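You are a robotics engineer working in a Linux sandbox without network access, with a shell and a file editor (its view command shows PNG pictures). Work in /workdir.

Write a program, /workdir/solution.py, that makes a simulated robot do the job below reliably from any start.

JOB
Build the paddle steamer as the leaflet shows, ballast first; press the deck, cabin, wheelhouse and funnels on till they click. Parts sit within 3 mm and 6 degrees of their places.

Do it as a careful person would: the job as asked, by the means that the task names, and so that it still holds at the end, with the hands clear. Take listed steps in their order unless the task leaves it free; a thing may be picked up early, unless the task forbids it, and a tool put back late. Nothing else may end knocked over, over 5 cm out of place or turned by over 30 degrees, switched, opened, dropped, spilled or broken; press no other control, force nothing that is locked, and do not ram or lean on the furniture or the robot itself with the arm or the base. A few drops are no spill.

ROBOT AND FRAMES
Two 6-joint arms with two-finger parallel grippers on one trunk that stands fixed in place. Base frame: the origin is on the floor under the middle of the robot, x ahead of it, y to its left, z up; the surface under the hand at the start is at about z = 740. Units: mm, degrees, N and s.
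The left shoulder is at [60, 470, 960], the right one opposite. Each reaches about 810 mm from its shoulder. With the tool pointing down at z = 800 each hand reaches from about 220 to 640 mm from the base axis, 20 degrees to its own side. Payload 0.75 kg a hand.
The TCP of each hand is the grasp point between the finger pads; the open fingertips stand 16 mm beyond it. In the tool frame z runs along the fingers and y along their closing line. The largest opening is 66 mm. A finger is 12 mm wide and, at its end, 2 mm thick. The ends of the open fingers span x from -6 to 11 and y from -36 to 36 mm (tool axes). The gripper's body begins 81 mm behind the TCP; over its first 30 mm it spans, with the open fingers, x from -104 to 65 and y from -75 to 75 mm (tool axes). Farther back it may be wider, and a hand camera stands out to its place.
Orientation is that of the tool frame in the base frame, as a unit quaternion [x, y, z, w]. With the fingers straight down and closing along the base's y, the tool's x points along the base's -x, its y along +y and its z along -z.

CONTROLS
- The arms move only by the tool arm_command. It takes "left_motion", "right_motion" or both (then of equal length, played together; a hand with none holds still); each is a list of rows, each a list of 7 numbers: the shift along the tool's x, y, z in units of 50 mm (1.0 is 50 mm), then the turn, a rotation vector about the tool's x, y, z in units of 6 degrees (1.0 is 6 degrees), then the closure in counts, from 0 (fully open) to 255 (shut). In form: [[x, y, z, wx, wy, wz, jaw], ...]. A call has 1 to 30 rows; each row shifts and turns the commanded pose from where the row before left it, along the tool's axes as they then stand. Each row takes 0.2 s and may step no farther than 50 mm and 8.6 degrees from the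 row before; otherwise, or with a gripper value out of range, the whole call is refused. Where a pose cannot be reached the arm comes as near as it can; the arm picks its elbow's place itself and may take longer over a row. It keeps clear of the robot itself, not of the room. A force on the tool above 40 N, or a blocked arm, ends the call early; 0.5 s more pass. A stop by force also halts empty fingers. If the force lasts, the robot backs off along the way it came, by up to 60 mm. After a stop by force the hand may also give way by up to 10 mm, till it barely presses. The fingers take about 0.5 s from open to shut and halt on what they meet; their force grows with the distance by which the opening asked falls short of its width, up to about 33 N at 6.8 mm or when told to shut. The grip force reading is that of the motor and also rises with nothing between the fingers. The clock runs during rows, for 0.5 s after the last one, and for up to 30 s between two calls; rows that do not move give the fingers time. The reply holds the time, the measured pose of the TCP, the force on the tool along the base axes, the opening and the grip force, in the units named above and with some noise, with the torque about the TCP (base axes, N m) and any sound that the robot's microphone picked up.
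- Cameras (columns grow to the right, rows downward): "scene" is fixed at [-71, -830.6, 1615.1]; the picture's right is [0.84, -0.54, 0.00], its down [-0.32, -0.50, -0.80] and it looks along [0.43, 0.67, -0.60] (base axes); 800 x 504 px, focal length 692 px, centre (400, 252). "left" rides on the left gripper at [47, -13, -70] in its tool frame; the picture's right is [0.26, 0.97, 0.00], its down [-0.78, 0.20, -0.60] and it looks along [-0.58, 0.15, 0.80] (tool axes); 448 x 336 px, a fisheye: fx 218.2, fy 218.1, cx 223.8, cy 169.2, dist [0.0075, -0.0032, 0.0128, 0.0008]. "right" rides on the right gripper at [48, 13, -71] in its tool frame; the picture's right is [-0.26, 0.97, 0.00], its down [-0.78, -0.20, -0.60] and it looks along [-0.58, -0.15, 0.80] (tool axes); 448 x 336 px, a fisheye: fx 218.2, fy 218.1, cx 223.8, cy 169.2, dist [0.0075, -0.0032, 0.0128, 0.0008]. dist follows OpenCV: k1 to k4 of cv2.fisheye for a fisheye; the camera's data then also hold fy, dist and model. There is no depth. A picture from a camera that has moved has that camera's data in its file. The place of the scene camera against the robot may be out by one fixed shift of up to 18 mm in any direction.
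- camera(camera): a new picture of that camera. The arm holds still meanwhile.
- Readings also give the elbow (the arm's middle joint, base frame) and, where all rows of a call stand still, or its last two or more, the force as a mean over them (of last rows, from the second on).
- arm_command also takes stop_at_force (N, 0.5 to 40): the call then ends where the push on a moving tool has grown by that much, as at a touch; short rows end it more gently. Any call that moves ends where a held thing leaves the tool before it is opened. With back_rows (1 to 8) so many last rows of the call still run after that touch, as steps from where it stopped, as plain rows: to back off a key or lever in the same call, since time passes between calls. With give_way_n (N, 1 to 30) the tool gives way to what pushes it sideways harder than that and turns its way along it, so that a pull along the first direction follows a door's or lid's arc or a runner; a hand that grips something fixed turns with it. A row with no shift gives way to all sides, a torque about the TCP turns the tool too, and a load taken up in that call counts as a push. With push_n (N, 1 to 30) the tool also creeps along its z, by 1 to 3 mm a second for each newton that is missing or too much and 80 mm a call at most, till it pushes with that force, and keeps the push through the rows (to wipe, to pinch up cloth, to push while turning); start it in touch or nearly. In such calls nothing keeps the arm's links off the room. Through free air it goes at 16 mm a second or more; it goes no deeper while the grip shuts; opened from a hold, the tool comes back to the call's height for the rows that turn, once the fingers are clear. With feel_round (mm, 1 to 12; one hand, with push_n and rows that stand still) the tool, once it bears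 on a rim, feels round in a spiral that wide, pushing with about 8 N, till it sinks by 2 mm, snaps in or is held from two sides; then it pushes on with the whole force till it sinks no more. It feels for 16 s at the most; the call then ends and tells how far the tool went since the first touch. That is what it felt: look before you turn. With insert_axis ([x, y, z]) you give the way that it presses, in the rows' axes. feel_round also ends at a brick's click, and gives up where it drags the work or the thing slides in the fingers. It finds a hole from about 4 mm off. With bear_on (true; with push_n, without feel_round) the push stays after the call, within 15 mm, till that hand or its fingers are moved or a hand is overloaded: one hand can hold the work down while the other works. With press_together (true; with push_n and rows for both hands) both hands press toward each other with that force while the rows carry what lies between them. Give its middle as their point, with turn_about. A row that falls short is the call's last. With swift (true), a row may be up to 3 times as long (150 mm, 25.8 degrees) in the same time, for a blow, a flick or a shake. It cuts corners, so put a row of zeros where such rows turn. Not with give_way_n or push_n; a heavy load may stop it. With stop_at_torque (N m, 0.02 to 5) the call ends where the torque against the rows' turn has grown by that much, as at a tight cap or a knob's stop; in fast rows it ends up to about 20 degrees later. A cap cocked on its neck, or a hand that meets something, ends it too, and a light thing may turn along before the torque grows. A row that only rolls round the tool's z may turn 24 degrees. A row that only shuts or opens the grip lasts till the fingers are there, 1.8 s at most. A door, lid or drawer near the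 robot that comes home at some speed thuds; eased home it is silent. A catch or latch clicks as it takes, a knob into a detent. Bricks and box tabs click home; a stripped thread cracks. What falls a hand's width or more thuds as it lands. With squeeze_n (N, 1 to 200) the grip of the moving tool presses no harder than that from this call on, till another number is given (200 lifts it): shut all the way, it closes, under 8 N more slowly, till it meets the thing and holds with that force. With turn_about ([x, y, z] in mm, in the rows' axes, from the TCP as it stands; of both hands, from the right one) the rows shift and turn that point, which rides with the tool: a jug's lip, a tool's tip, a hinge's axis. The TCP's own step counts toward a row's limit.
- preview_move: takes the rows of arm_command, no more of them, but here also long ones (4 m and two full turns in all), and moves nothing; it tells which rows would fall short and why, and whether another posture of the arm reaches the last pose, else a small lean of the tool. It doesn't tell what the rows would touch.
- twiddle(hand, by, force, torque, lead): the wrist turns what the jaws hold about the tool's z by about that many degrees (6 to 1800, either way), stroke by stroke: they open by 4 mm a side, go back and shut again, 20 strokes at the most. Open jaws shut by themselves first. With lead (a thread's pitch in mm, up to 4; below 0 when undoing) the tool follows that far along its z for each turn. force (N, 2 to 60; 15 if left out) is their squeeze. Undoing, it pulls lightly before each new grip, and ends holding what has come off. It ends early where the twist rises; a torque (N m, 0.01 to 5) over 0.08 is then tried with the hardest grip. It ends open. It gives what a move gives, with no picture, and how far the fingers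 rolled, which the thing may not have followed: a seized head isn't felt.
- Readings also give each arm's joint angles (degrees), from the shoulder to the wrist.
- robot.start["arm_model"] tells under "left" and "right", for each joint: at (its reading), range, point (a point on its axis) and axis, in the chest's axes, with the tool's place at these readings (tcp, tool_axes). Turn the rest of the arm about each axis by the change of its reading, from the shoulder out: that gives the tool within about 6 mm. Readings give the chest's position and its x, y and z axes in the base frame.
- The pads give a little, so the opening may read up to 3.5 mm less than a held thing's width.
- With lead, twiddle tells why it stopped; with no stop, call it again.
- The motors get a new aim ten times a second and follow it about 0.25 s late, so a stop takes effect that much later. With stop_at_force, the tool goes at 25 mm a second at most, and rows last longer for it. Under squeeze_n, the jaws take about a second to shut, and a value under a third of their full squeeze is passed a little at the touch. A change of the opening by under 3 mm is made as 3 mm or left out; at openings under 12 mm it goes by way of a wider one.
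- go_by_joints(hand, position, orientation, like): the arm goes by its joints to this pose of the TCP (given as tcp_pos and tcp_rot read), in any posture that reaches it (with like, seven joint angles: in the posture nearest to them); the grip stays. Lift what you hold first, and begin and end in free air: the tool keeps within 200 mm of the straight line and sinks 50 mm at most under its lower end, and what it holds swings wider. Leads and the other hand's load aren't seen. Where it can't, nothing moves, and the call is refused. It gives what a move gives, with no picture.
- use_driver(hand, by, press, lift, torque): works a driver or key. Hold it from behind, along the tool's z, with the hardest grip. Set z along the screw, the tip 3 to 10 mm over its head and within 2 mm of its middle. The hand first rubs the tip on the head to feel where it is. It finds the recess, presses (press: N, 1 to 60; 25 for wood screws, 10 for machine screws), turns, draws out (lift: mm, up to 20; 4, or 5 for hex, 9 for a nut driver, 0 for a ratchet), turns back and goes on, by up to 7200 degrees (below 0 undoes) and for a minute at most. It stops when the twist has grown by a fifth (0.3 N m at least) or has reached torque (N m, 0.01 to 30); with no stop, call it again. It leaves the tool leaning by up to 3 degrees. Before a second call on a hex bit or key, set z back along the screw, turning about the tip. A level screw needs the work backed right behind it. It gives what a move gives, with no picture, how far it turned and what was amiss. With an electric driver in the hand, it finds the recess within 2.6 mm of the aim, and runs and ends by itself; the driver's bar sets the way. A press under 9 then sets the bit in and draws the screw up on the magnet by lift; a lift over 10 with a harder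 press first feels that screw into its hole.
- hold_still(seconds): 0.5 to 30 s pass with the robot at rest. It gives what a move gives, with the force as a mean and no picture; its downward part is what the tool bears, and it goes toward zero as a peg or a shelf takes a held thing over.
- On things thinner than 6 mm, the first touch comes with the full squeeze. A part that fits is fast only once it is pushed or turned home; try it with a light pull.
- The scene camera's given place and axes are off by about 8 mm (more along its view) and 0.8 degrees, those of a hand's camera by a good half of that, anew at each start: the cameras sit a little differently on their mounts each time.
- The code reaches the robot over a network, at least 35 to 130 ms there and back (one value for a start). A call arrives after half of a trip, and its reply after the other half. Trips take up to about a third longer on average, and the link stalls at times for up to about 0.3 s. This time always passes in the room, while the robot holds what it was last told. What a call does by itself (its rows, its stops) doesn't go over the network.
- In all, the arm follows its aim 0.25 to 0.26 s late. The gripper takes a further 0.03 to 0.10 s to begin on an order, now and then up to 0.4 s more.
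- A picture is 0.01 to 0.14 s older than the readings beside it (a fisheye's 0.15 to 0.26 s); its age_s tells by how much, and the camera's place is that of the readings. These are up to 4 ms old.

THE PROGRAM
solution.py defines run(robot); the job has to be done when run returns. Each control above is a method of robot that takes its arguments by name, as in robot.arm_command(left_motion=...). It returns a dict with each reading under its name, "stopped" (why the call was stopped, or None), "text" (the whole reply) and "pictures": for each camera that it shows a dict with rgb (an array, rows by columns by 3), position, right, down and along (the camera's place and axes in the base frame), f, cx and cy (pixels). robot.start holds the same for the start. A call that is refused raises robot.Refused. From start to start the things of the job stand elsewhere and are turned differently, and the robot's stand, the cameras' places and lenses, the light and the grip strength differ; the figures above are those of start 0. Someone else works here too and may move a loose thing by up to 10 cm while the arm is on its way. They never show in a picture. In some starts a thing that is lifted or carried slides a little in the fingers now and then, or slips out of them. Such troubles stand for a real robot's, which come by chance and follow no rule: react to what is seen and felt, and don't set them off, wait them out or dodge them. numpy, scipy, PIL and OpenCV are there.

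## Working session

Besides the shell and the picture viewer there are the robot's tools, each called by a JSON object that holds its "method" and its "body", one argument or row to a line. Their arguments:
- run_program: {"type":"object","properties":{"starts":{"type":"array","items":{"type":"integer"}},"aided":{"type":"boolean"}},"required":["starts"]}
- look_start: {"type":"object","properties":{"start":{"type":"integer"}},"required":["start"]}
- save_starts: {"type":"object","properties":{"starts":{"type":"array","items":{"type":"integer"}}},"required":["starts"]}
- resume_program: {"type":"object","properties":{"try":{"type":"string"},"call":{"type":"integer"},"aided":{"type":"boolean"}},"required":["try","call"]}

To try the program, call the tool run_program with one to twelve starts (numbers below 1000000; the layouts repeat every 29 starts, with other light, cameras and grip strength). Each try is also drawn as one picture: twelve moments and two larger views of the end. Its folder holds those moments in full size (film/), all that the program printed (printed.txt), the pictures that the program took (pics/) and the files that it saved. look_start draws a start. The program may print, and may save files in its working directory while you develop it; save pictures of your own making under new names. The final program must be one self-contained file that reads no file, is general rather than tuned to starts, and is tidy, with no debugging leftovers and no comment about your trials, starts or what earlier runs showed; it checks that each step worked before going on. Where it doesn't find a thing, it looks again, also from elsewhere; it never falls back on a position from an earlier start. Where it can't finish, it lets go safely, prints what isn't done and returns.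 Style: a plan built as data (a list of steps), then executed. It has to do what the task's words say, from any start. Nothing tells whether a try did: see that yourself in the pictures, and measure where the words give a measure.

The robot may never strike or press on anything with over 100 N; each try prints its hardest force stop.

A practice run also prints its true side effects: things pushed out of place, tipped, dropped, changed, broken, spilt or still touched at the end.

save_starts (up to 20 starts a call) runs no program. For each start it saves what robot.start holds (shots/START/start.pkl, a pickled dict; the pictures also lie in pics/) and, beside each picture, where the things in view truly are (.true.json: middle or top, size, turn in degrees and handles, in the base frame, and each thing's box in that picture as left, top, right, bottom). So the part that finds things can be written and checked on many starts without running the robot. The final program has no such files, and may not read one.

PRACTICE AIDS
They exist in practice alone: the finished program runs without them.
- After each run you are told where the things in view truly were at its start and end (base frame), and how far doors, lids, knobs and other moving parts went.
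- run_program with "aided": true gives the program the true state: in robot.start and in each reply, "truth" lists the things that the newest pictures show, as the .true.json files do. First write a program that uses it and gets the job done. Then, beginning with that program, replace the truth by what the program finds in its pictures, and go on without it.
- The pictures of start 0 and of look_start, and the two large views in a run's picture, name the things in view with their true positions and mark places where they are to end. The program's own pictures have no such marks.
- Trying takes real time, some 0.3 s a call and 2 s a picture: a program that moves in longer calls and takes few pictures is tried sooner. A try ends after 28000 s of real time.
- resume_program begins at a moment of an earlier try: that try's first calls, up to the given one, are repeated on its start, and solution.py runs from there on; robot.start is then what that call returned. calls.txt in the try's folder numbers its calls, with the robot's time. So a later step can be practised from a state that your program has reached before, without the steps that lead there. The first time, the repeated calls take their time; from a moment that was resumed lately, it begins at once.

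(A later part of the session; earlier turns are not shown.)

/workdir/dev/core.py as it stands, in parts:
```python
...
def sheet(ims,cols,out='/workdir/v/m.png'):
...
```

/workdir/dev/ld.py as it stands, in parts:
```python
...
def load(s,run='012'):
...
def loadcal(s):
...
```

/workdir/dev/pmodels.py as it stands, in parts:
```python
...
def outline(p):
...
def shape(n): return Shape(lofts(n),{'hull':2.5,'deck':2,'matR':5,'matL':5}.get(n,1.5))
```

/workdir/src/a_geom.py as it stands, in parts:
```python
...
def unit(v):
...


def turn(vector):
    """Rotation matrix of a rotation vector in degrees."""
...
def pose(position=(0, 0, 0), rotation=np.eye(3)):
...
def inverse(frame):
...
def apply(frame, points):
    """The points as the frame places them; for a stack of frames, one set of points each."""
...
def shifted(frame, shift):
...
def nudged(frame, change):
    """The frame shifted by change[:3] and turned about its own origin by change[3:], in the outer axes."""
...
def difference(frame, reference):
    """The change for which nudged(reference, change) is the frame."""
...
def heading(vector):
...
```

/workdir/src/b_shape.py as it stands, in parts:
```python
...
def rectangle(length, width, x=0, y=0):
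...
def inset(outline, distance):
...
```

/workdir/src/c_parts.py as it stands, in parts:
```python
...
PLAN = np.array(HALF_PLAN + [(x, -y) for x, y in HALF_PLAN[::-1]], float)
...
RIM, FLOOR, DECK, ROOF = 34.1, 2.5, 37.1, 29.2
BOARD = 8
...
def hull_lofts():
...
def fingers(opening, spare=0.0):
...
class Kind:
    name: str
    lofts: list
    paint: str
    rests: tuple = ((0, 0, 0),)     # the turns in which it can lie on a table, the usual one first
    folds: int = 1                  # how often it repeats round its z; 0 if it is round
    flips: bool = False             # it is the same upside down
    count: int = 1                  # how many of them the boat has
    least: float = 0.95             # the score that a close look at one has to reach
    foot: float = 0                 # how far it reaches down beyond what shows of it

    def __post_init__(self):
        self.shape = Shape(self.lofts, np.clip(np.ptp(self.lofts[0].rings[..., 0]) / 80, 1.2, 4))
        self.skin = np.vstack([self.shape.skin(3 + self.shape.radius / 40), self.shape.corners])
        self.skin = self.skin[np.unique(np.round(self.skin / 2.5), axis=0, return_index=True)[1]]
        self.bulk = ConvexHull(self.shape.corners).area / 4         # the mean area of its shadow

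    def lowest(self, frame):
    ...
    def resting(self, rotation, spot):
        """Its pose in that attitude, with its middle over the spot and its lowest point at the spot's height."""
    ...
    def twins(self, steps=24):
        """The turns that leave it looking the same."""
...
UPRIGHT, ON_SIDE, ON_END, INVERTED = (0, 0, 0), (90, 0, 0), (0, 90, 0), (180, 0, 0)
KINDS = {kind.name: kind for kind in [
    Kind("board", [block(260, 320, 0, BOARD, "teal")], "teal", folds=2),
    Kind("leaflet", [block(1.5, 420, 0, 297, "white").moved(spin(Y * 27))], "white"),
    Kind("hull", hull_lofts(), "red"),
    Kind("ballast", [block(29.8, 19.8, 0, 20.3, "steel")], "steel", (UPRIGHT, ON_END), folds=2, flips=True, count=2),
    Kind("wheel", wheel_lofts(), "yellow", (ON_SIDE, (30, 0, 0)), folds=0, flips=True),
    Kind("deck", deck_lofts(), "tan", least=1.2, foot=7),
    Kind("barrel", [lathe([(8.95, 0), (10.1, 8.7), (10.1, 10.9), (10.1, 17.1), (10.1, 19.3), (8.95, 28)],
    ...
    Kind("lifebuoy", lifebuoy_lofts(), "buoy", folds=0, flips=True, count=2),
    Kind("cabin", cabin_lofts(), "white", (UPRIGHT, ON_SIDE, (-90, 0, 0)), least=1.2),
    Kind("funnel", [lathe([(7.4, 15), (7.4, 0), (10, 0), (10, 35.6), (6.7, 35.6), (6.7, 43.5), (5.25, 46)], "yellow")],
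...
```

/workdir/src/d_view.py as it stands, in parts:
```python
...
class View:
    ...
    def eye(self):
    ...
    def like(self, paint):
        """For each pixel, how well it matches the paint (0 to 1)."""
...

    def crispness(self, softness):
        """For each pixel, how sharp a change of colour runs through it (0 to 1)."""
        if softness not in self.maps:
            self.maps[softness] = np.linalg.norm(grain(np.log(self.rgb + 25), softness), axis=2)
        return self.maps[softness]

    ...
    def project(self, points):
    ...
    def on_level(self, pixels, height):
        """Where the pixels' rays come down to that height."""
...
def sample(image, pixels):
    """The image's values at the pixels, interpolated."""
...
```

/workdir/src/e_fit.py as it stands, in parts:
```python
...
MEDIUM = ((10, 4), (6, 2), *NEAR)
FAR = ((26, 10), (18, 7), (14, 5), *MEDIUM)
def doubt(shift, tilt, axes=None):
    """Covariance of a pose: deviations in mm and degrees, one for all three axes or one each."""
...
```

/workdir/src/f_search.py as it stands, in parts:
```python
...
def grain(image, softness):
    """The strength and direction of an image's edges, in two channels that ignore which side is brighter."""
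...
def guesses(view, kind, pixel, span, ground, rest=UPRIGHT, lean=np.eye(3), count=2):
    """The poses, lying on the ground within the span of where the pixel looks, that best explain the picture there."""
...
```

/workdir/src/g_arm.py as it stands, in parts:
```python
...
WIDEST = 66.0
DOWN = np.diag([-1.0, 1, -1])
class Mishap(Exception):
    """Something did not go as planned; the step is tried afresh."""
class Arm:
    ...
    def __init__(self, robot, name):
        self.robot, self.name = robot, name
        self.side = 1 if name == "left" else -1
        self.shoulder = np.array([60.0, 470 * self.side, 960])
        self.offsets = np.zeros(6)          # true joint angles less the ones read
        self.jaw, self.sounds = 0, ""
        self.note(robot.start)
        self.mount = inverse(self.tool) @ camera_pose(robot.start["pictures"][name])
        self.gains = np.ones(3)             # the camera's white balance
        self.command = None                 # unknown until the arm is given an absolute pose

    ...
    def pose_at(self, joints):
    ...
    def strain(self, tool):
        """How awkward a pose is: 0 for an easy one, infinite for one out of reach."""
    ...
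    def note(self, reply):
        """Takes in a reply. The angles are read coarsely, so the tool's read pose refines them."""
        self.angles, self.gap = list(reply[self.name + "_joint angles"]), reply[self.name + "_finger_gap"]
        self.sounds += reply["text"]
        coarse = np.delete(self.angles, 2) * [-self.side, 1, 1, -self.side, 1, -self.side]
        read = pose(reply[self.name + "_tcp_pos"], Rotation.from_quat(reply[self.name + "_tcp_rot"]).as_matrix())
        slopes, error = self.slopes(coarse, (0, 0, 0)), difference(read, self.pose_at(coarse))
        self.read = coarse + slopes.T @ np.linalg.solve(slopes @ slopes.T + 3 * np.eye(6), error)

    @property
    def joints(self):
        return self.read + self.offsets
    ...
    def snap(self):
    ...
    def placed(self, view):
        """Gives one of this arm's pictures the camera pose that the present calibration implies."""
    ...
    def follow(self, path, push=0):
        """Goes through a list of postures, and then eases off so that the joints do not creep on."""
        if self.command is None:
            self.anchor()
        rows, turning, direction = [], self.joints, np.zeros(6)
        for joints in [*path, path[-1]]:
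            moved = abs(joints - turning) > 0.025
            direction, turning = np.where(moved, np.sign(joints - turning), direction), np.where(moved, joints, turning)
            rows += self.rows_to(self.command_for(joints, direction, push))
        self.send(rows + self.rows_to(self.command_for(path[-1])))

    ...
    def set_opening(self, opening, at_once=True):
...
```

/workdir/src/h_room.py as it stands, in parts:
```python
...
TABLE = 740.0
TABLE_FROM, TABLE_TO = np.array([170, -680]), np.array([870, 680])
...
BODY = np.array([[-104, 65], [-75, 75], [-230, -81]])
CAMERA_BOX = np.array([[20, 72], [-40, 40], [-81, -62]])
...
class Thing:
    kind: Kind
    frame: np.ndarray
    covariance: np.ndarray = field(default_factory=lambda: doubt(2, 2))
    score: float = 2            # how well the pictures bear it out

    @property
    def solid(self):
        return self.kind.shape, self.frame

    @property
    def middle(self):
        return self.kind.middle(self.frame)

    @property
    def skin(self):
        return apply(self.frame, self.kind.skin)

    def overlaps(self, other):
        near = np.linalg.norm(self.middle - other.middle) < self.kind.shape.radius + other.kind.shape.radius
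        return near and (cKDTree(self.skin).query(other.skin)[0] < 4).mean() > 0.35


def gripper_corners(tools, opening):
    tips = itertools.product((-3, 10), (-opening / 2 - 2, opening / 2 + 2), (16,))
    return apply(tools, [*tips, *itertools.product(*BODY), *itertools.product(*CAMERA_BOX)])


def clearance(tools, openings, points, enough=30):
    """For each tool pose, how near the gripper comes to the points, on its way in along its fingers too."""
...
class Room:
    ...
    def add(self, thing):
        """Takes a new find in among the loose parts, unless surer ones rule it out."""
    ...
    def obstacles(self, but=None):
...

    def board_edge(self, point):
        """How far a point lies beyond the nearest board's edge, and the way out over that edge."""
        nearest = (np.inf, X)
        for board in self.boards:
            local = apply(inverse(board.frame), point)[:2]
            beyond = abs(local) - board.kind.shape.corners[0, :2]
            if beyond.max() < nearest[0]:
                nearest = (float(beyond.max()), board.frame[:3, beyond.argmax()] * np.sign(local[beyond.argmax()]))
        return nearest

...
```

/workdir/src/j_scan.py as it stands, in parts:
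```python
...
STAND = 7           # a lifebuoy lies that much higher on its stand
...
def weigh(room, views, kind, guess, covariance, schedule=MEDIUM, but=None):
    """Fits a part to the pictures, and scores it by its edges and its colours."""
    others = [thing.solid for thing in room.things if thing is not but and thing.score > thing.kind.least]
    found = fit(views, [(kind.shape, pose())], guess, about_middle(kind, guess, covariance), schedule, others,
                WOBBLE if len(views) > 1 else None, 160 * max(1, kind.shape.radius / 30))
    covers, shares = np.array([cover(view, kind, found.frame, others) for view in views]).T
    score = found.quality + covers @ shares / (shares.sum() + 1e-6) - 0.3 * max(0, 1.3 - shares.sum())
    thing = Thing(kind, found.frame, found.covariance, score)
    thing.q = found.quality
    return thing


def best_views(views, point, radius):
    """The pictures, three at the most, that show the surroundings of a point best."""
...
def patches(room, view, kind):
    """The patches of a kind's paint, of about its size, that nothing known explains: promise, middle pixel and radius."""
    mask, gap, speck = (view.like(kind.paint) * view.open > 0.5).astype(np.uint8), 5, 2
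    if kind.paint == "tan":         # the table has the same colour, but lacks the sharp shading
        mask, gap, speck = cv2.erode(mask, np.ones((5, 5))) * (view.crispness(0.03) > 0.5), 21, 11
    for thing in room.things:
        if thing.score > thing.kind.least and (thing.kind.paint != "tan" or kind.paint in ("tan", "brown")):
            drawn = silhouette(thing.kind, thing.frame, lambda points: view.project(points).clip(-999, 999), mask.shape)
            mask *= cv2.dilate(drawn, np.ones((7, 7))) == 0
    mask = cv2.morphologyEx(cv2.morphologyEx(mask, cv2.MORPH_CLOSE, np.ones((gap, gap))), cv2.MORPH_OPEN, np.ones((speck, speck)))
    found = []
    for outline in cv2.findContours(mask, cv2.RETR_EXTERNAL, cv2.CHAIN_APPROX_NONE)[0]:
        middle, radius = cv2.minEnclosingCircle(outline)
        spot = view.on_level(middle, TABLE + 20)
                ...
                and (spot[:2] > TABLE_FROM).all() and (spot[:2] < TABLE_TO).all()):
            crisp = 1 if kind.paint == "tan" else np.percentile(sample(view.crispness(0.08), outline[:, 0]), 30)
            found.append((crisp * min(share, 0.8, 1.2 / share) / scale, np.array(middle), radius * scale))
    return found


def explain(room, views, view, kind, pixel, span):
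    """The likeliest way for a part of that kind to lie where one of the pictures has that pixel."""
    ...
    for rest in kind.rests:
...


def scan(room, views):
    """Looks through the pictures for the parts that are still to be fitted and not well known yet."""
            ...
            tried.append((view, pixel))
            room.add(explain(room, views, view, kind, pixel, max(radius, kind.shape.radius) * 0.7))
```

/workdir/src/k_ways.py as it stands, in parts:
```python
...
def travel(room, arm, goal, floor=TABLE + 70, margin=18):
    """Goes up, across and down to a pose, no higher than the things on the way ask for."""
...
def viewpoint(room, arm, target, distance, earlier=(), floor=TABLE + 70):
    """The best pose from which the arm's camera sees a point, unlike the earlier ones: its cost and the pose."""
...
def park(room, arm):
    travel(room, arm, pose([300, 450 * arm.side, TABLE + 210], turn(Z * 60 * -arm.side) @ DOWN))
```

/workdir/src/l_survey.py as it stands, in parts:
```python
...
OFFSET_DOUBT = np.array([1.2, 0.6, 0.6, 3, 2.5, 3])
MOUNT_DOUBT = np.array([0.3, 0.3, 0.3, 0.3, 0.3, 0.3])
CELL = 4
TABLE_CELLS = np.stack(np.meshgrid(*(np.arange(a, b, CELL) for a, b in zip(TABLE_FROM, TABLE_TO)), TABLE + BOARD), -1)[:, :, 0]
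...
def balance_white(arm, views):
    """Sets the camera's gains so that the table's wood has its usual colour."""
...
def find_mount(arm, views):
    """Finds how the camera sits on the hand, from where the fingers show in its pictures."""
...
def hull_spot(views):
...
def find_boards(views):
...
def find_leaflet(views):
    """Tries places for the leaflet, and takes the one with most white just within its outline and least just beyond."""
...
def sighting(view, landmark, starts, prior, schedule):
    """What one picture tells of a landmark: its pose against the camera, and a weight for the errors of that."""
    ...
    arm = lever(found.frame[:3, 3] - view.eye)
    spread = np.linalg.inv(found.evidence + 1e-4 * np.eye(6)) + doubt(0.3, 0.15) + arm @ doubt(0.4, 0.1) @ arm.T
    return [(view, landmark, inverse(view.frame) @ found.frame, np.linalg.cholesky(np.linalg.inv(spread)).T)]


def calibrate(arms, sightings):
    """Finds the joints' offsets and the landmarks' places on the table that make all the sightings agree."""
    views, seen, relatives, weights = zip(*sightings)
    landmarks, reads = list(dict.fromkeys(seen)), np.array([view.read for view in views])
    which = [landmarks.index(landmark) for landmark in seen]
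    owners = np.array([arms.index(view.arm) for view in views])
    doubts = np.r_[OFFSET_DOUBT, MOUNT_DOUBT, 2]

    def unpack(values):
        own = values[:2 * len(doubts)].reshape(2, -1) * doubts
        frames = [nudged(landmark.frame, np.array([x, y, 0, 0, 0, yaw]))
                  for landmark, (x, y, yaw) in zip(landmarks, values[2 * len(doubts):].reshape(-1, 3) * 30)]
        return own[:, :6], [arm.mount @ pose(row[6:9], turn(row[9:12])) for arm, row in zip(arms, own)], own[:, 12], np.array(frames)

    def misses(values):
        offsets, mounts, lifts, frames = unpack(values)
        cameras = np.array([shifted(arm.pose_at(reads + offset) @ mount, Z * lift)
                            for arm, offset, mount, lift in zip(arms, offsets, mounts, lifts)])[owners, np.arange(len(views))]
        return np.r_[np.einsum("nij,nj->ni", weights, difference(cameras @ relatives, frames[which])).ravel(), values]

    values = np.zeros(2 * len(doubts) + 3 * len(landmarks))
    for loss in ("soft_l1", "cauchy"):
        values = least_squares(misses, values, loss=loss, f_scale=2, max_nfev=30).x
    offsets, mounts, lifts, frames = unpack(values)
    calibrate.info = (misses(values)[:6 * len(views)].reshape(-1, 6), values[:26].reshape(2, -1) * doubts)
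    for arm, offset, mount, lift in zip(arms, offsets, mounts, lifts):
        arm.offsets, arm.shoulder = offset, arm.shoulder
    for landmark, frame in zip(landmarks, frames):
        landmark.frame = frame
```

```bash
cd /workdir/dev; export OMP_NUM_THREADS=1 OPENBLAS_NUM_THREADS=1; python - <<'E'
from ld import *
ims=[]
for s in (2,19):
    arms,V,room=loadcal(s); K=KINDS['deck']
    O=sorted([(round(p,2),i,v.on_level(px,760)[:2].round(),round(r)) for i,v in enumerate(V) for p,px,r in patches(room,v,K)],key=lambda o:-o[0]); print(O[:14])
    for o in O[:3]+[(0,5)]:
        v=V[o[1]]; ims.append((np.dstack([v.crispness(.03),v.like('tan')*.4,v.open*.3])*255).astype('u1'))
sheet(ims,4)
E
```

```text
[(np.float64(0.75), 13, array([547., -47.]), 100), (np.float64(0.68), 12, array([465.,  -9.]), 91), (np.float64(0.66), 0, array([644.,  17.]), 109), (np.float64(0.65), 10, array([640., -30.]), 90), (np.float64(0.65), 12, array([596., -99.]), 91), (np.float64(0.64), 19, array([ 453., -102.]), 73), (np.float64(0.53), 6, array([818., 467.]), 93), (np.float64(0.49), 14, array([ 769., -344.]), 77), (np.float64(0.39), 7, array([715., 444.]), 122), (np.float64(0.39), 16, array([ 784., -462.]), 103), (np.float64(0.33), 9, array([201., 249.]), 54), (np.float64(0.33), 12, array([540.,  74.]), 50), (np.float64(0.33), 19, array([ 198., -205.]), 96), (np.float64(0.32), 13, array([363., -24.]), 157)]
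[(np.float64(0.82), 1, array([456., -21.]), 75), (np.float64(0.72), 9, array([212., 227.]), 102), (np.float64(0.69), 19, array([ 219., -261.]), 124), (np.float64(0.68), 18, array([ 249., -497.]), 61), (np.float64(0.68), 18, array([ 229., -344.]), 91), (np.float64(0.67), 1, array([575., 113.]), 76), (np.float64(0.66), 2, array([601., 137.]), 82), (np.float64(0.65), 0, array([655., 113.]), 90), (np.float64(0.63), 11, array([614., 127.]), 89), (np.float64(0.63), 13, array([609., -58.]), 76), (np.float64(0.62), 10, array([594., 163.]), 73), (np.float64(0.6), 10, array([493., -12.]), 57), (np.float64(0.6), 19, array([477., -63.]), 66), (np.float64(0.59), 12, array([584., 105.]), 75)]
```

View /workdir/v/m.png

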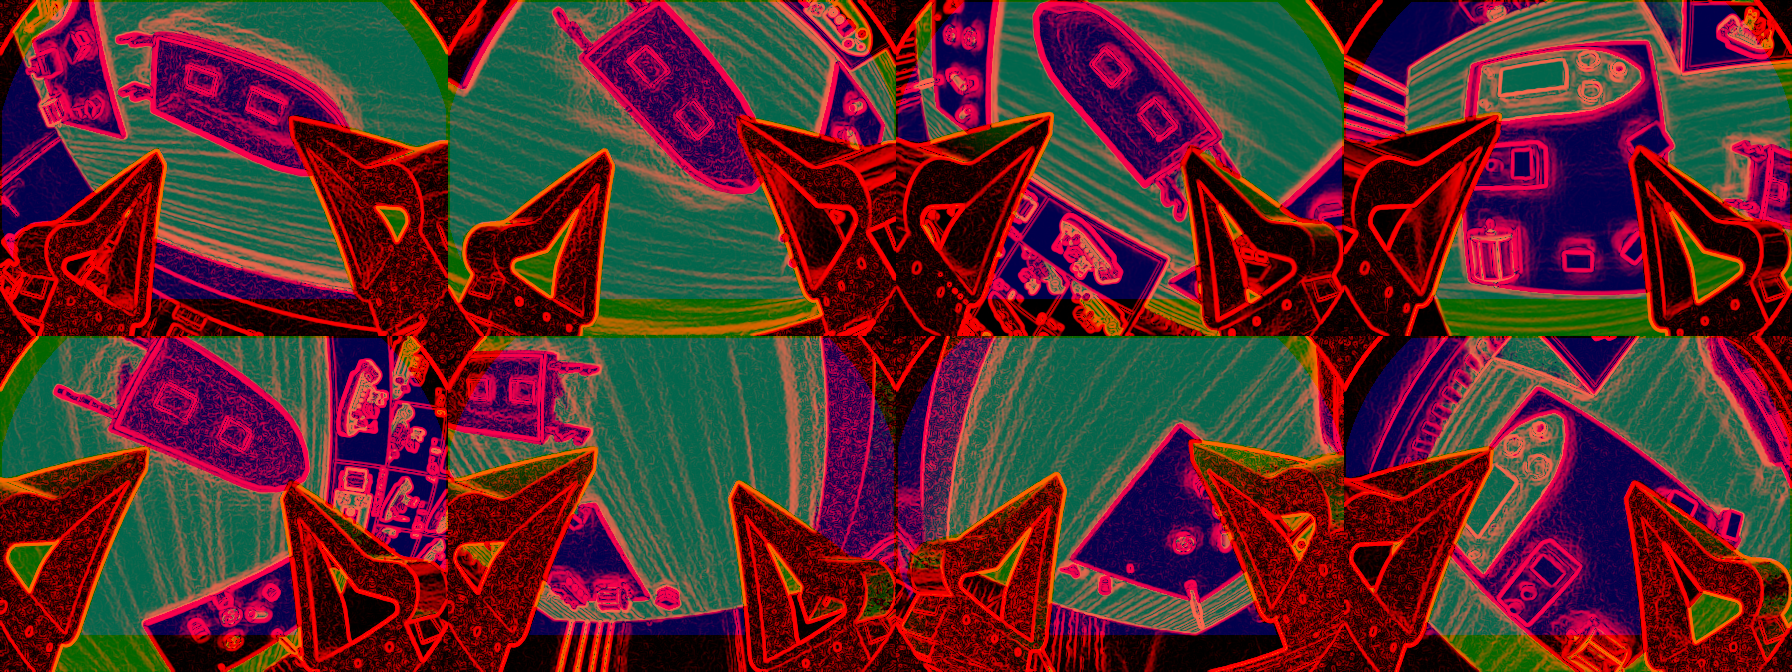

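```bash
cd /workdir && python - <<'E'
p='src/j_scan.py'; s=open(p).read()
s=s.replace("(view.crispness(0.03) > 0.5), 21, 11","(view.crispness() > 0.4), 25, 11").replace("view.crispness(0.08)","view.crispness()")
s=s.replace('''crisp = 1 if kind.paint == "tan" else np.percentile(sample(view.crispness(), outline[:, 0]), 30)''','''crisp = np.percentile(sample(view.crispness(), outline[:, 0]), 30)''')
open(p,'w').write(s)
p='src/d_view.py'; s=open(p).read()
s=s.replace("def crispness(self, softness):","def crispness(self):").replace('''        if softness not in self.maps:
            self.maps[softness] = np.linalg.norm(grain(np.log(self.rgb + 25), softness), axis=2)
        return self.maps[softness]''','''        if "crisp" not in self.maps:
            self.maps["crisp"] = np.linalg.norm(grain(np.log(self.rgb + 25), 0.07), axis=2)
        return self.maps["crisp"]''')
open(p,'w').write(s)
E
cd dev;export OMP_NUM_THREADS=1 OPENBLAS_NUM_THREADS=1; python - <<'E'
from ld import *
for s in (1,2,8,10,14,16,19,23):
    arms,V,room=loadcal(s); K=KINDS['deck']; t=[t for v in V for t in v.truth if 'deck' in t['name']][0]['centre'][:2]
    O=sorted([(round(float(p),2),i,int(np.linalg.norm(v.on_level(px,760)[:2]-t)),round(r)) for i,v in enumerate(V) for p,px,r in patches(room,v,K)],key=lambda o:-o[0]); print(s,O[:8])
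E
```

```text
1 [(0.15, 6, 30, 86), (0.11, 6, 271, 67), (0.1, 7, 33, 119), (0.06, 4, 11, 93), (0.06, 5, 11, 90), (0.04, 8, 416, 68), (0.03, 7, 384, 51)]
2 [(0.09, 5, 3, 88), (0.05, 4, 53, 41)]
8 [(0.04, 5, 16, 81), (0.04, 14, 559, 32), (0.02, 6, 2, 90)]
10 [(0.13, 5, 5, 78), (0.05, 18, 977, 43), (0.04, 6, 4, 101), (0.03, 17, 961, 41)]
14 [(0.08, 5, 22, 58), (0.03, 6, 43, 64)]
16 [(0.03, 5, 11, 93), (0.03, 6, 57, 89), (0.03, 6, 311, 80), (0.0, 4, 62, 51), (0.0, 7, 37, 46)]
19 [(0.09, 4, 153, 87), (0.09, 4, 45, 47), (0.07, 8, 540, 54), (0.04, 5, 46, 55), (0.03, 6, 53, 128), (0.02, 5, 172, 37)]
23 [(0.2, 5, 3, 94), (0.04, 6, 8, 82)]
```

```bash
cd /workdir && python - <<'E'
p='src/c_parts.py'; s=open(p).read()
s=s.replace('''    foot: float = 0 ''','''    platform: tuple = None          # the outline and height of a level face on which other things can lie
    foot: float = 0 ''')
s=s.replace('"teal")], "teal", folds=2)','"teal")], "teal", folds=2, platform=(rectangle(260, 320), BOARD))')
s=s.replace('Kind("hull", hull_lofts(), "red")','Kind("hull", hull_lofts(), "red", platform=(inset(PLAN, 4), FLOOR))')
s=s.replace('least=1.2, foot=7)','least=1.2, platform=(PLAN, 0), foot=7)').replace('(-90, 0, 0)), least=1.2)','(-90, 0, 0)), least=1.2,\n         platform=(rectangle(88, 45.5), ROOF))')
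open(p,'w').write(s)

p='src/h_room.py'; s=open(p).read()
a=s.index('    def board_edge')
s=s[:a]+'''    @property
    def platforms(self):
        return [thing for thing in self.boards + self.boat if thing.kind.platform]

    def ground(self, points, margin=0):
        """The height of the table, or of a board or the boat, under the points."""
        height = np.full(np.shape(points)[:-1], TABLE)
        for thing in self.platforms:
            height = np.where(thing.beyond(points).max(-1) < margin, np.maximum(height, thing.level), height)
        return height

    def headroom(self, points):
        return (points[..., 2] - self.ground(points, 2)).min(-1)
'''
s=s.replace('''    def overlaps(''','''    @property
    def level(self):
        return self.frame[2, 3] + self.kind.platform[1]

    @property
    def outward(self):
        """The level directions out over each side of its platform."""
        outline = self.kind.platform[0]
        return np.cross(unit(np.c_[np.roll(outline, -1, 0) - outline, np.zeros(len(outline))]), Z) @ self.frame[:3, :3].T

    def beyond(self, points):
        """How far the points lie beyond each side of its platform."""
        outline, outward = self.kind.platform[0], self.outward[:, :2]
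        corners = apply(self.frame, np.c_[outline, np.zeros(len(outline))])[:, :2]
        return points[..., :2] @ outward.T - (corners * outward).sum(1)

    def overlaps(''')
s=s.replace("    score: float = 2 ","    sure: bool = False          # it was seen from close by, and nothing has gone wrong since\n    score: float = 2 ")
open(p,'w').write(s)

p='src/j_scan.py'; s=open(p).read()
a=s.index('def explain'); b=s.index('def scan')
s=s[:a]+'''def footings(room, view, kind, pixel, rest):
    """The heights, and leans over a board's edge, at which a part seen at that pixel may lie."""
    height = kind.middle(kind.resting(turn(rest), 0 * Z))[2]
    found = [(TABLE, None)] * bool(room.ground(view.on_level(pixel, TABLE + height), -15) == TABLE)
    for thing in room.platforms:
        spot = view.on_level(pixel, thing.level + height)
        beyond = thing.beyond(spot)
        if beyond.max() < 10 and room.ground(spot, -8) < thing.level + 3:
            found.append((thing.level, None))
        if thing in room.boards and -10 < beyond.max() < kind.shape.radius + 8:
            found.append((TABLE, turn(np.cross(Z, thing.outward[beyond.argmax()]) * np.degrees(BOARD / 1.3 / kind.shape.radius))))
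        if thing in room.boards and beyond.max() < 0 and kind.name == "lifebuoy":
            found.append((thing.level + STAND, None))
    return found


def explain(room, views, view, kind, pixel, span):
    """The likeliest way for a part of that kind to lie where one of the pictures has that pixel."""
    views = list({view: 0, **dict.fromkeys(best_views(views, view.on_level(pixel, TABLE + 20), kind.shape.radius))})[:3]
    found = []
    for rest in kind.rests:
        for ground, lean in footings(room, view, kind, pixel, rest):
            covariance = doubt([5, 5, 0.8], [0.7, 0.7, 15]) if lean is None else doubt([5, 5, 3], [8, 8, 15])
            for guess in guesses(view, kind, pixel, span, ground, rest, np.eye(3) if lean is None else lean):
                found.append(weigh(room, views, kind, guess, covariance))
                found[-1].score -= 0.03 * (rest != kind.rests[0]) + 0.07 * (rest == INVERTED) + 0.04 * (lean is not None)
    for thing in found: thing.views = views  # DEV
    return sorted(found, key=lambda thing: -thing.score)[:1]


'''+s[b:]
s=s.replace("            room.add(explain(room, views, view, kind, pixel, max(radius, kind.shape.radius) * 0.7))","            for thing in explain(room, views, view, kind, pixel, max(radius, kind.shape.radius) * 0.7):\n                room.add(thing)")
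s=s.replace("    thing.q = found.quality\n","    thing.q = found.quality  # DEV\n").replace("Thing(kind, found.frame, found.covariance, score)","Thing(kind, found.frame, found.covariance, score=score)")
open(p,'w').write(s)

p='src/g_arm.py'; s=open(p).read()
s=s.replace('''        self.jaw, self.sounds = 0, ""
''','''        self.jaw, self.sounds, self.parked = 0, "", False
        self.load, self.grip = None, None   # the thing in the fingers, and its pose in the tool's axes
''')
s=s.replace('''slopes.T + 3 * np.eye(6), error)
''','''slopes.T + 3 * np.eye(6), error)
        if self.load:
            self.load.frame = self.tool @ self.grip
''')
s=s.replace('''        rows, turning, direction = [], self.joints, np.zeros(6)
''','''        rows, turning, direction, self.parked = [], self.joints, np.zeros(6), False
''')
open(p,'w').write(s)
p='src/k_ways.py'; s=open(p).read()
s=s.replace('''    travel(room, arm, pose([300, 450 * arm.side, TABLE + 210], turn(Z * 60 * -arm.side) @ DOWN))''','''    if not arm.parked:
        travel(room, arm, pose([300, 450 * arm.side, TABLE + 210], turn(Z * 60 * -arm.side) @ DOWN))
        arm.parked = True''')
open(p,'w').write(s)

p='src/l_survey.py'; s=open(p).read()
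a=s.index('def calibrate')
s=s[:a]+'''def calibrate(arms, sightings):
    """Finds the joints' offsets and the landmarks' places on the table that make all the sightings agree."""
    views, seen, relatives, weights = zip(*sightings)
    landmarks, reads = list(dict.fromkeys(seen)), np.array([view.read for view in views])
    which, owners = [landmarks.index(landmark) for landmark in seen], [arms.index(view.arm) for view in views]

    def unpack(values):
        frames = [nudged(landmark.frame, np.array([x, y, 0, 0, 0, yaw]) * 30)
                  for landmark, (x, y, yaw) in zip(landmarks, values[12:].reshape(-1, 3))]
        return values[:12].reshape(2, 6) * OFFSET_DOUBT, np.array(frames)

    def misses(values):
        offsets, frames = unpack(values)
        cameras = np.array([arm.pose_at(reads + offset) @ arm.mount for arm, offset in zip(arms, offsets)])
        errors = difference(cameras[owners, np.arange(len(views))] @ relatives, frames[which])
        return np.r_[np.einsum("nij,nj->ni", weights, errors).ravel(), values]

    values = np.zeros(12 + 3 * len(landmarks))
    for loss in ("soft_l1", "cauchy"):
        values = least_squares(misses, values, loss=loss, f_scale=2, max_nfev=30).x
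    calibrate.info = (misses(values)[:6 * len(views)].reshape(-1, 6), unpack(values)[0])  # DEV
    offsets, frames = unpack(values)
    for arm, offset in zip(arms, offsets):
        arm.offsets = offset
    for landmark, frame in zip(landmarks, frames):
        landmark.frame = frame


def look(room, arm, point, distance, earlier=(), floor=TABLE + 70):
    """Takes a picture of a point, from a side unlike those of the earlier pictures."""
    tool = viewpoint(room, arm, point, distance, [view.fingers[0][1] for view in earlier if view.arm is arm], floor)[1]
    if tool is None:
        raise Mishap(f"the {arm.name} camera cannot look there")
    arm.set_opening(WIDEST, at_once=False)
    travel(room, arm, tool, floor - 5)
    return arm.snap()


def table_spots(arm):
    """Points on an arm's half of the table whose surroundings together cover it."""
    return [np.array([x, y * arm.side, TABLE]) for x, y in ((330, 200), (310, 450), (520, 450), (700, 450), (720, 260), (560, 210))]


def survey(room, arms):
    """Looks over the whole table with each camera, calibrates the arms, and finds what stands there."""
    views, sightings, hull = [], [], Thing(KINDS["hull"], pose())
    park(room, arms[1])
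    for arm in arms:
        for spot in table_spots(arm):
            views.append(look(room, arm, spot, 235, views, TABLE + 125))
        balance_white(arm, views[-6:])
        find_mount(arm, views[-6:])
        hull.frame = pose(hull_spot(views))
        for _ in range(4):
            views.append(look(room, arm, hull.middle, 170, views, TABLE + 95))
            starts = guesses(views[-1], hull.kind, views[-1].project(hull_spot(views[-1:])), 90, TABLE)
            for found in sighting(views[-1], hull, starts, doubt(15, 5), FAR):
                sightings.append(found)
                hull.frame = hull.kind.resting(turn(Z * heading((views[-1].frame @ found[2])[:, 0])),
                                               np.r_[hull.kind.middle(views[-1].frame @ found[2])[:2], TABLE])
        park(room, arm)
    if len(sightings) < 3:
        raise Mishap("the hull was not found")
    calibrate(arms, sightings)
    room.boards = find_boards([view.arm.placed(view) for view in views])
    calibrate(arms, [found for view in views for landmark in [*room.boards, hull]
                     for found in sighting(view, landmark, [landmark.frame], doubt(4, 1.5), MEDIUM)])
    room.leaflet, room.loose = [find_leaflet([view.arm.placed(view) for view in views])], [hull]
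    scan(room, views)
'''
s=s.replace("MOUNT_DOUBT = np.array([0.3, 0.3, 0.3, 0.3, 0.3, 0.3])\n","")
s=s.replace("+ doubt(0.3, 0.15) +","+ doubt(0.5, [0.7, 0.7, 0.2]) +")
open(p,'w').write(s)
E
cat > src/m_grips.py <<'E'
# ---------------------------------------------------------------- how to take hold of the parts

PAD = np.array([3.4, 0, 16])        # the middle of the fingertips, in the tool's axes
REGRIP = 2.5                        # what it costs to put a part down and take it again


@dataclass
class Pinch:
    """A line along which the fingers can close on a part."""
    centre: tuple
    axis: np.ndarray
    width: float
    depth: float = 5        # how far the fingertips reach beyond the line
    cost: float = 0
    rough: bool = False     # good enough to move the part on the table, not to fit it


def wall_pinches():
    middle = inset(PLAN, 1.75)
    walls = [(a + (b - a) * share, unit(b - a)) for a, b in zip(middle, np.roll(middle, -1, 0))
             for share in ((0.1, 0.25, 0.5, 0.75, 0.9) if np.linalg.norm(b - a) > 100 else (0.5,))]
    return [Pinch((*at, RIM - 9), np.cross(Z, [*along, 0]), 3.5, 6, np.linalg.norm(at + [15, 0]) / 30 - 1.4) for at, along in walls]


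def all_round(centre, width, **options):
    return [Pinch(centre, turn(Z * yaw) @ X, width, **options) for yaw in range(0, 180, 15)]


PINCHES = {
    "hull": wall_pinches(),
    "ballast": [Pinch((0, 0, 15), Y, 19.8), Pinch((0, 0, 15), X, 29.8, cost=0.5), Pinch((7, 0, 11), Y, 19.8, cost=1)],
    "wheel": [Pinch((18, 0, 0), Z, 50.6), Pinch((0, 0, 23.6), X, 52, cost=3, rough=True)],
    "deck": [Pinch((-14, 0, 8), Y, 38.3), Pinch((6, 0, 8), Y, 38.3, cost=0.6), *all_round((78, 0, 9.5), 16.2, depth=4, cost=1, rough=True)],
    "barrel": [Pinch((0, 0, 19), Y, 20.2)],
    "lifebuoy": [Pinch((0, 0, 4.9), Y, 30, depth=3)],
    "cabin": [Pinch((0, 0, 17), Y, 45.5), Pinch((28.3, 0, 36), X, 20.3, 3, 2, True), Pinch((10, 17, 14.6), Z, ROOF, 5, 2, True),
              Pinch((10, -17, 14.6), Z, ROOF, 5, 2, True), *all_round((-4, 0, 38), 12.7, depth=4, cost=1, rough=True)],
    "funnel": [Pinch((0, 0, 26), Y, 20)],
    "wheelhouse": [Pinch((0, 0, 17), Y, 35.5), Pinch((0, 0, 17), X, 27.4, cost=0.3), Pinch((0, 8, 15), Z, 30, cost=2, rough=True)],
    "mast": [Pinch((0, 0, 42), Y, 12), Pinch((0, 0, 60), Y, 12, cost=0.3)],
    "funnel top": [Pinch((0, 0, 8.5), Y, 22, depth=4.5)],
    "pennant": [Pinch((0, 0, 13), Y, 12), Pinch((0, 0, 10.9), Z, 21.8, 3, 1, True),
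                *(Pinch((0, 0, 14), turn(Z * yaw) @ X, 12, -1, 2, True) for yaw in (-34, 34))],
}


class Grips:
    """All the tool poses, in a part's axes, with which its pinches can be made."""

    def __init__(self, kind):
        frames, pinches = [], []
        for pinch, sign, pitch in itertools.product(PINCHES[kind.name], (1, -1), np.arange(0, 360, 7.5)):
            y, z = sign * pinch.axis, -X if abs(pinch.axis[2]) > 0.5 else -Z
            rotation = np.c_[np.cross(y, z), y, z] @ turn(Y * pitch)
            frames.append(pose(pinch.centre + rotation @ (pinch.depth * Z - PAD), rotation))
            pinches.append(pinch)
        free = clearance(np.array(frames), np.array([pinch.width + 3 for pinch in pinches]), kind.skin) > 0
        self.frames, self.pinches = np.array(frames)[free], [pinch for pinch, ok in zip(pinches, free) if ok]
        self.widths, self.costs, self.rough = np.array([(pinch.width, pinch.cost, pinch.rough) for pinch in self.pinches]).T


def effort(room, arm, frames, grips, openings, fussy=1, points=None):
    """What it costs to have the tool in each grip on a part in each of the poses; infinite where it cannot be done."""
    tilt, slope = (np.degrees(np.arccos(np.clip(-frames[:, 2, :3] @ grips[:, :3, axis].T, -1, 1))) for axis in (2, 1))
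    slope, result = abs(slope - 90), np.full(tilt.shape, np.inf)
    row, column = np.nonzero((tilt < 54) & (slope < 26))
    tools = frames[row] @ grips[column]
    costs = arm.strain(tools) + arm.strain(shifted(tools, 15 * Z - 15 * tools[:, :3, 2]))
    costs += fussy * (tilt[row, column] / 50) ** 2 + (slope[row, column] / 22) ** 2
    row, column, tools, costs = (values[np.isfinite(costs)] for values in (row, column, tools, costs))
    corners = gripper_corners(tools, openings[column])
    tips, body = room.headroom(corners[:, :4]), room.headroom(corners[:, 4:])
    costs += np.where((tips > 0.4) & (body > 4), np.exp(-tips / 1.5) + 2 * np.exp(-body / 8), np.inf)
    if points is not None:
        possible = np.isfinite(costs)
        spare = clearance(tools[possible], openings[column[possible]], points)
        costs[possible] += np.where(spare > 0.8, 3 * np.exp(-spare / 3.5), np.inf)
    result[row, column] = costs
    return result


def free_spots(room, arm, thing):
    """A few places on the bare table, well within the arm's reach, where a part can be put down."""
    spots = np.array([[x, y * arm.side, TABLE] for x in range(240, 600, 20) for y in range(0, 561, 20)], float)
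    radius = thing.kind.shape.radius
    free = cKDTree(room.obstacles(thing)[:, :2]).query(spots[:, :2])[0] - radius
    worth = np.minimum(free, 110) - 0.35 * abs(np.linalg.norm((spots - arm.shoulder)[:, :2], axis=1) - 360)
    worth[(free < 25) | (room.ground(spots, radius + 8) > TABLE) | (spots[:, 0] < TABLE_FROM[0] + 45 + radius)] = -np.inf
    chosen = []
    while len(chosen) < 3 and np.isfinite(worth.max()):
        chosen.append(spots[worth.argmax()])
        worth[np.linalg.norm(spots - chosen[-1], axis=1) < 70] = -np.inf
    return chosen


class Route:
    """The cheapest way to bring a part to its goal, putting it down on the way to grip it anew where that helps."""

    def __init__(self, room, arms, thing, goal, fitting):
        self.room, self.arms, self.thing, self.fitting = room, arms, thing, fitting
        kind = thing.kind
        self.grips, self.twins = Grips(kind), kind.twins()
        self.goals = goal @ self.twins
        self.stops = {arm: [kind.resting(turn(Z * yaw) @ turn(rest), spot) for spot in free_spots(room, arm, thing)
                            for rest in kind.rests if rest != INVERTED and (kind.name, rest) not in UNSTEADY
                            for yaw in range(0, 360 if kind.folds or rest != UPRIGHT else 1, 15 * (1 + (not kind.folds)))]
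                      for arm in arms}
        self.onward, self.from_stop = {}, {}
        for arm in arms:
            direct = self.at_goal(arm, self.grips.frames, self.grips.widths, self.grips.rough).min(0)
            at_stops = self.at_stops(arm, self.grips.frames, self.grips.widths).min(1)
            self.onward[arm] = direct + self.grips.costs
            for _ in range(3):
                self.from_stop[arm] = (at_stops + self.onward[arm]).min(1) + REGRIP
                by_stop = (at_stops + self.from_stop[arm][:, None]).min(0, initial=np.inf)
                self.onward[arm] = np.minimum(direct, by_stop) + self.grips.costs

    def near(self, frame):
        points = self.room.obstacles(self.thing)
        return points[np.linalg.norm(points - frame[:3, 3], axis=1) < 330]

    def at_goal(self, arm, grips, widths, rough):
        costs = effort(self.room, arm, self.goals, grips, widths + 7, 1 + 8 * self.fitting, self.near(self.goals[0]))
        return np.where(rough * self.fitting > 0, np.inf, costs)

    def at_stops(self, arm, grips, widths):
        frames = np.reshape([stop @ self.twins for stop in self.stops[arm]], (-1, 4, 4))
        return effort(self.room, arm, frames, grips, widths + 10).reshape(-1, len(self.twins), len(grips))

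    def best_grip(self):
        """The arm to take the part with, the tool's pose for that, and the pinch."""
        frames, best = self.thing.frame @ self.twins, (np.inf,)
        for arm in self.arms:
            useful = np.flatnonzero(np.isfinite(self.onward[arm]))
            costs = effort(self.room, arm, frames, self.grips.frames[useful], self.grips.widths[useful] + 10, 1,
                           self.near(self.thing.frame)) + self.onward[arm][useful]
            if costs.size and costs.min() < best[0]:
                twin, grip = np.unravel_index(costs.argmin(), costs.shape)
                best = (costs.min(), arm, frames[twin], self.grips.frames[useful[grip]], self.grips.pinches[useful[grip]])
        if len(best) == 1:
            raise Mishap(f"the {self.thing.kind.name} cannot be gripped where it lies")
        self.cost = best[0]  # DEV
        return best[1:]

    def best_destination(self, arm, pinch):
        """Where to bring the part as the arm holds it: a pose, and whether that is the goal."""
        grip, width = inverse(arm.grip)[None], np.array([pinch.width])
        direct = self.at_goal(arm, grip, width, pinch.rough)[:, 0]
        by_stop = self.at_stops(arm, grip, width)[..., 0] + self.from_stop[arm][:, None]
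        for number in np.argsort(by_stop, None)[:np.sum(by_stop < direct.min())]:
            frame = self.stops[arm][number // len(self.twins)] @ self.twins[number % len(self.twins)]
            if clearance(frame @ grip, width + 10, self.near(frame))[0] > 12:
                return frame, False
        if np.isinf(direct.min()):
            raise Mishap(f"the {self.thing.kind.name} cannot be brought anywhere as it is held")
        return self.goals[direct.argmin()], True


UNSTEADY = {("mast", UPRIGHT), ("wheel", (30, 0, 0)), ("funnel top", ON_SIDE)}
E
python - <<'E'
p='/workdir/src/h_room.py'; s=open(p).read()
s=s.replace('''def gripper_corners(tools, opening):
    tips = itertools.product((-3, 10), (-opening / 2 - 2, opening / 2 + 2), (16,))
    return apply(tools, [*tips, *itertools.product(*BODY), *itertools.product(*CAMERA_BOX)])
''','''def gripper_corners(tools, openings):
    """For each tool pose, the four corners of the fingertips and then those of the gripper's body."""
    corners = np.array([*itertools.product((-1.5, 8.4), (-1.7, 1.7), (16,)), *itertools.product(*BODY), *itertools.product(*CAMERA_BOX)])
    spread = Y * np.sign(corners) * (np.arange(len(corners)) < 4)[:, None]
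    return apply(tools, corners + spread * np.reshape(openings, (-1, 1, 1)) / 2)
''')
open(p,'w').write(s)
E
```

```text
(no output)
```

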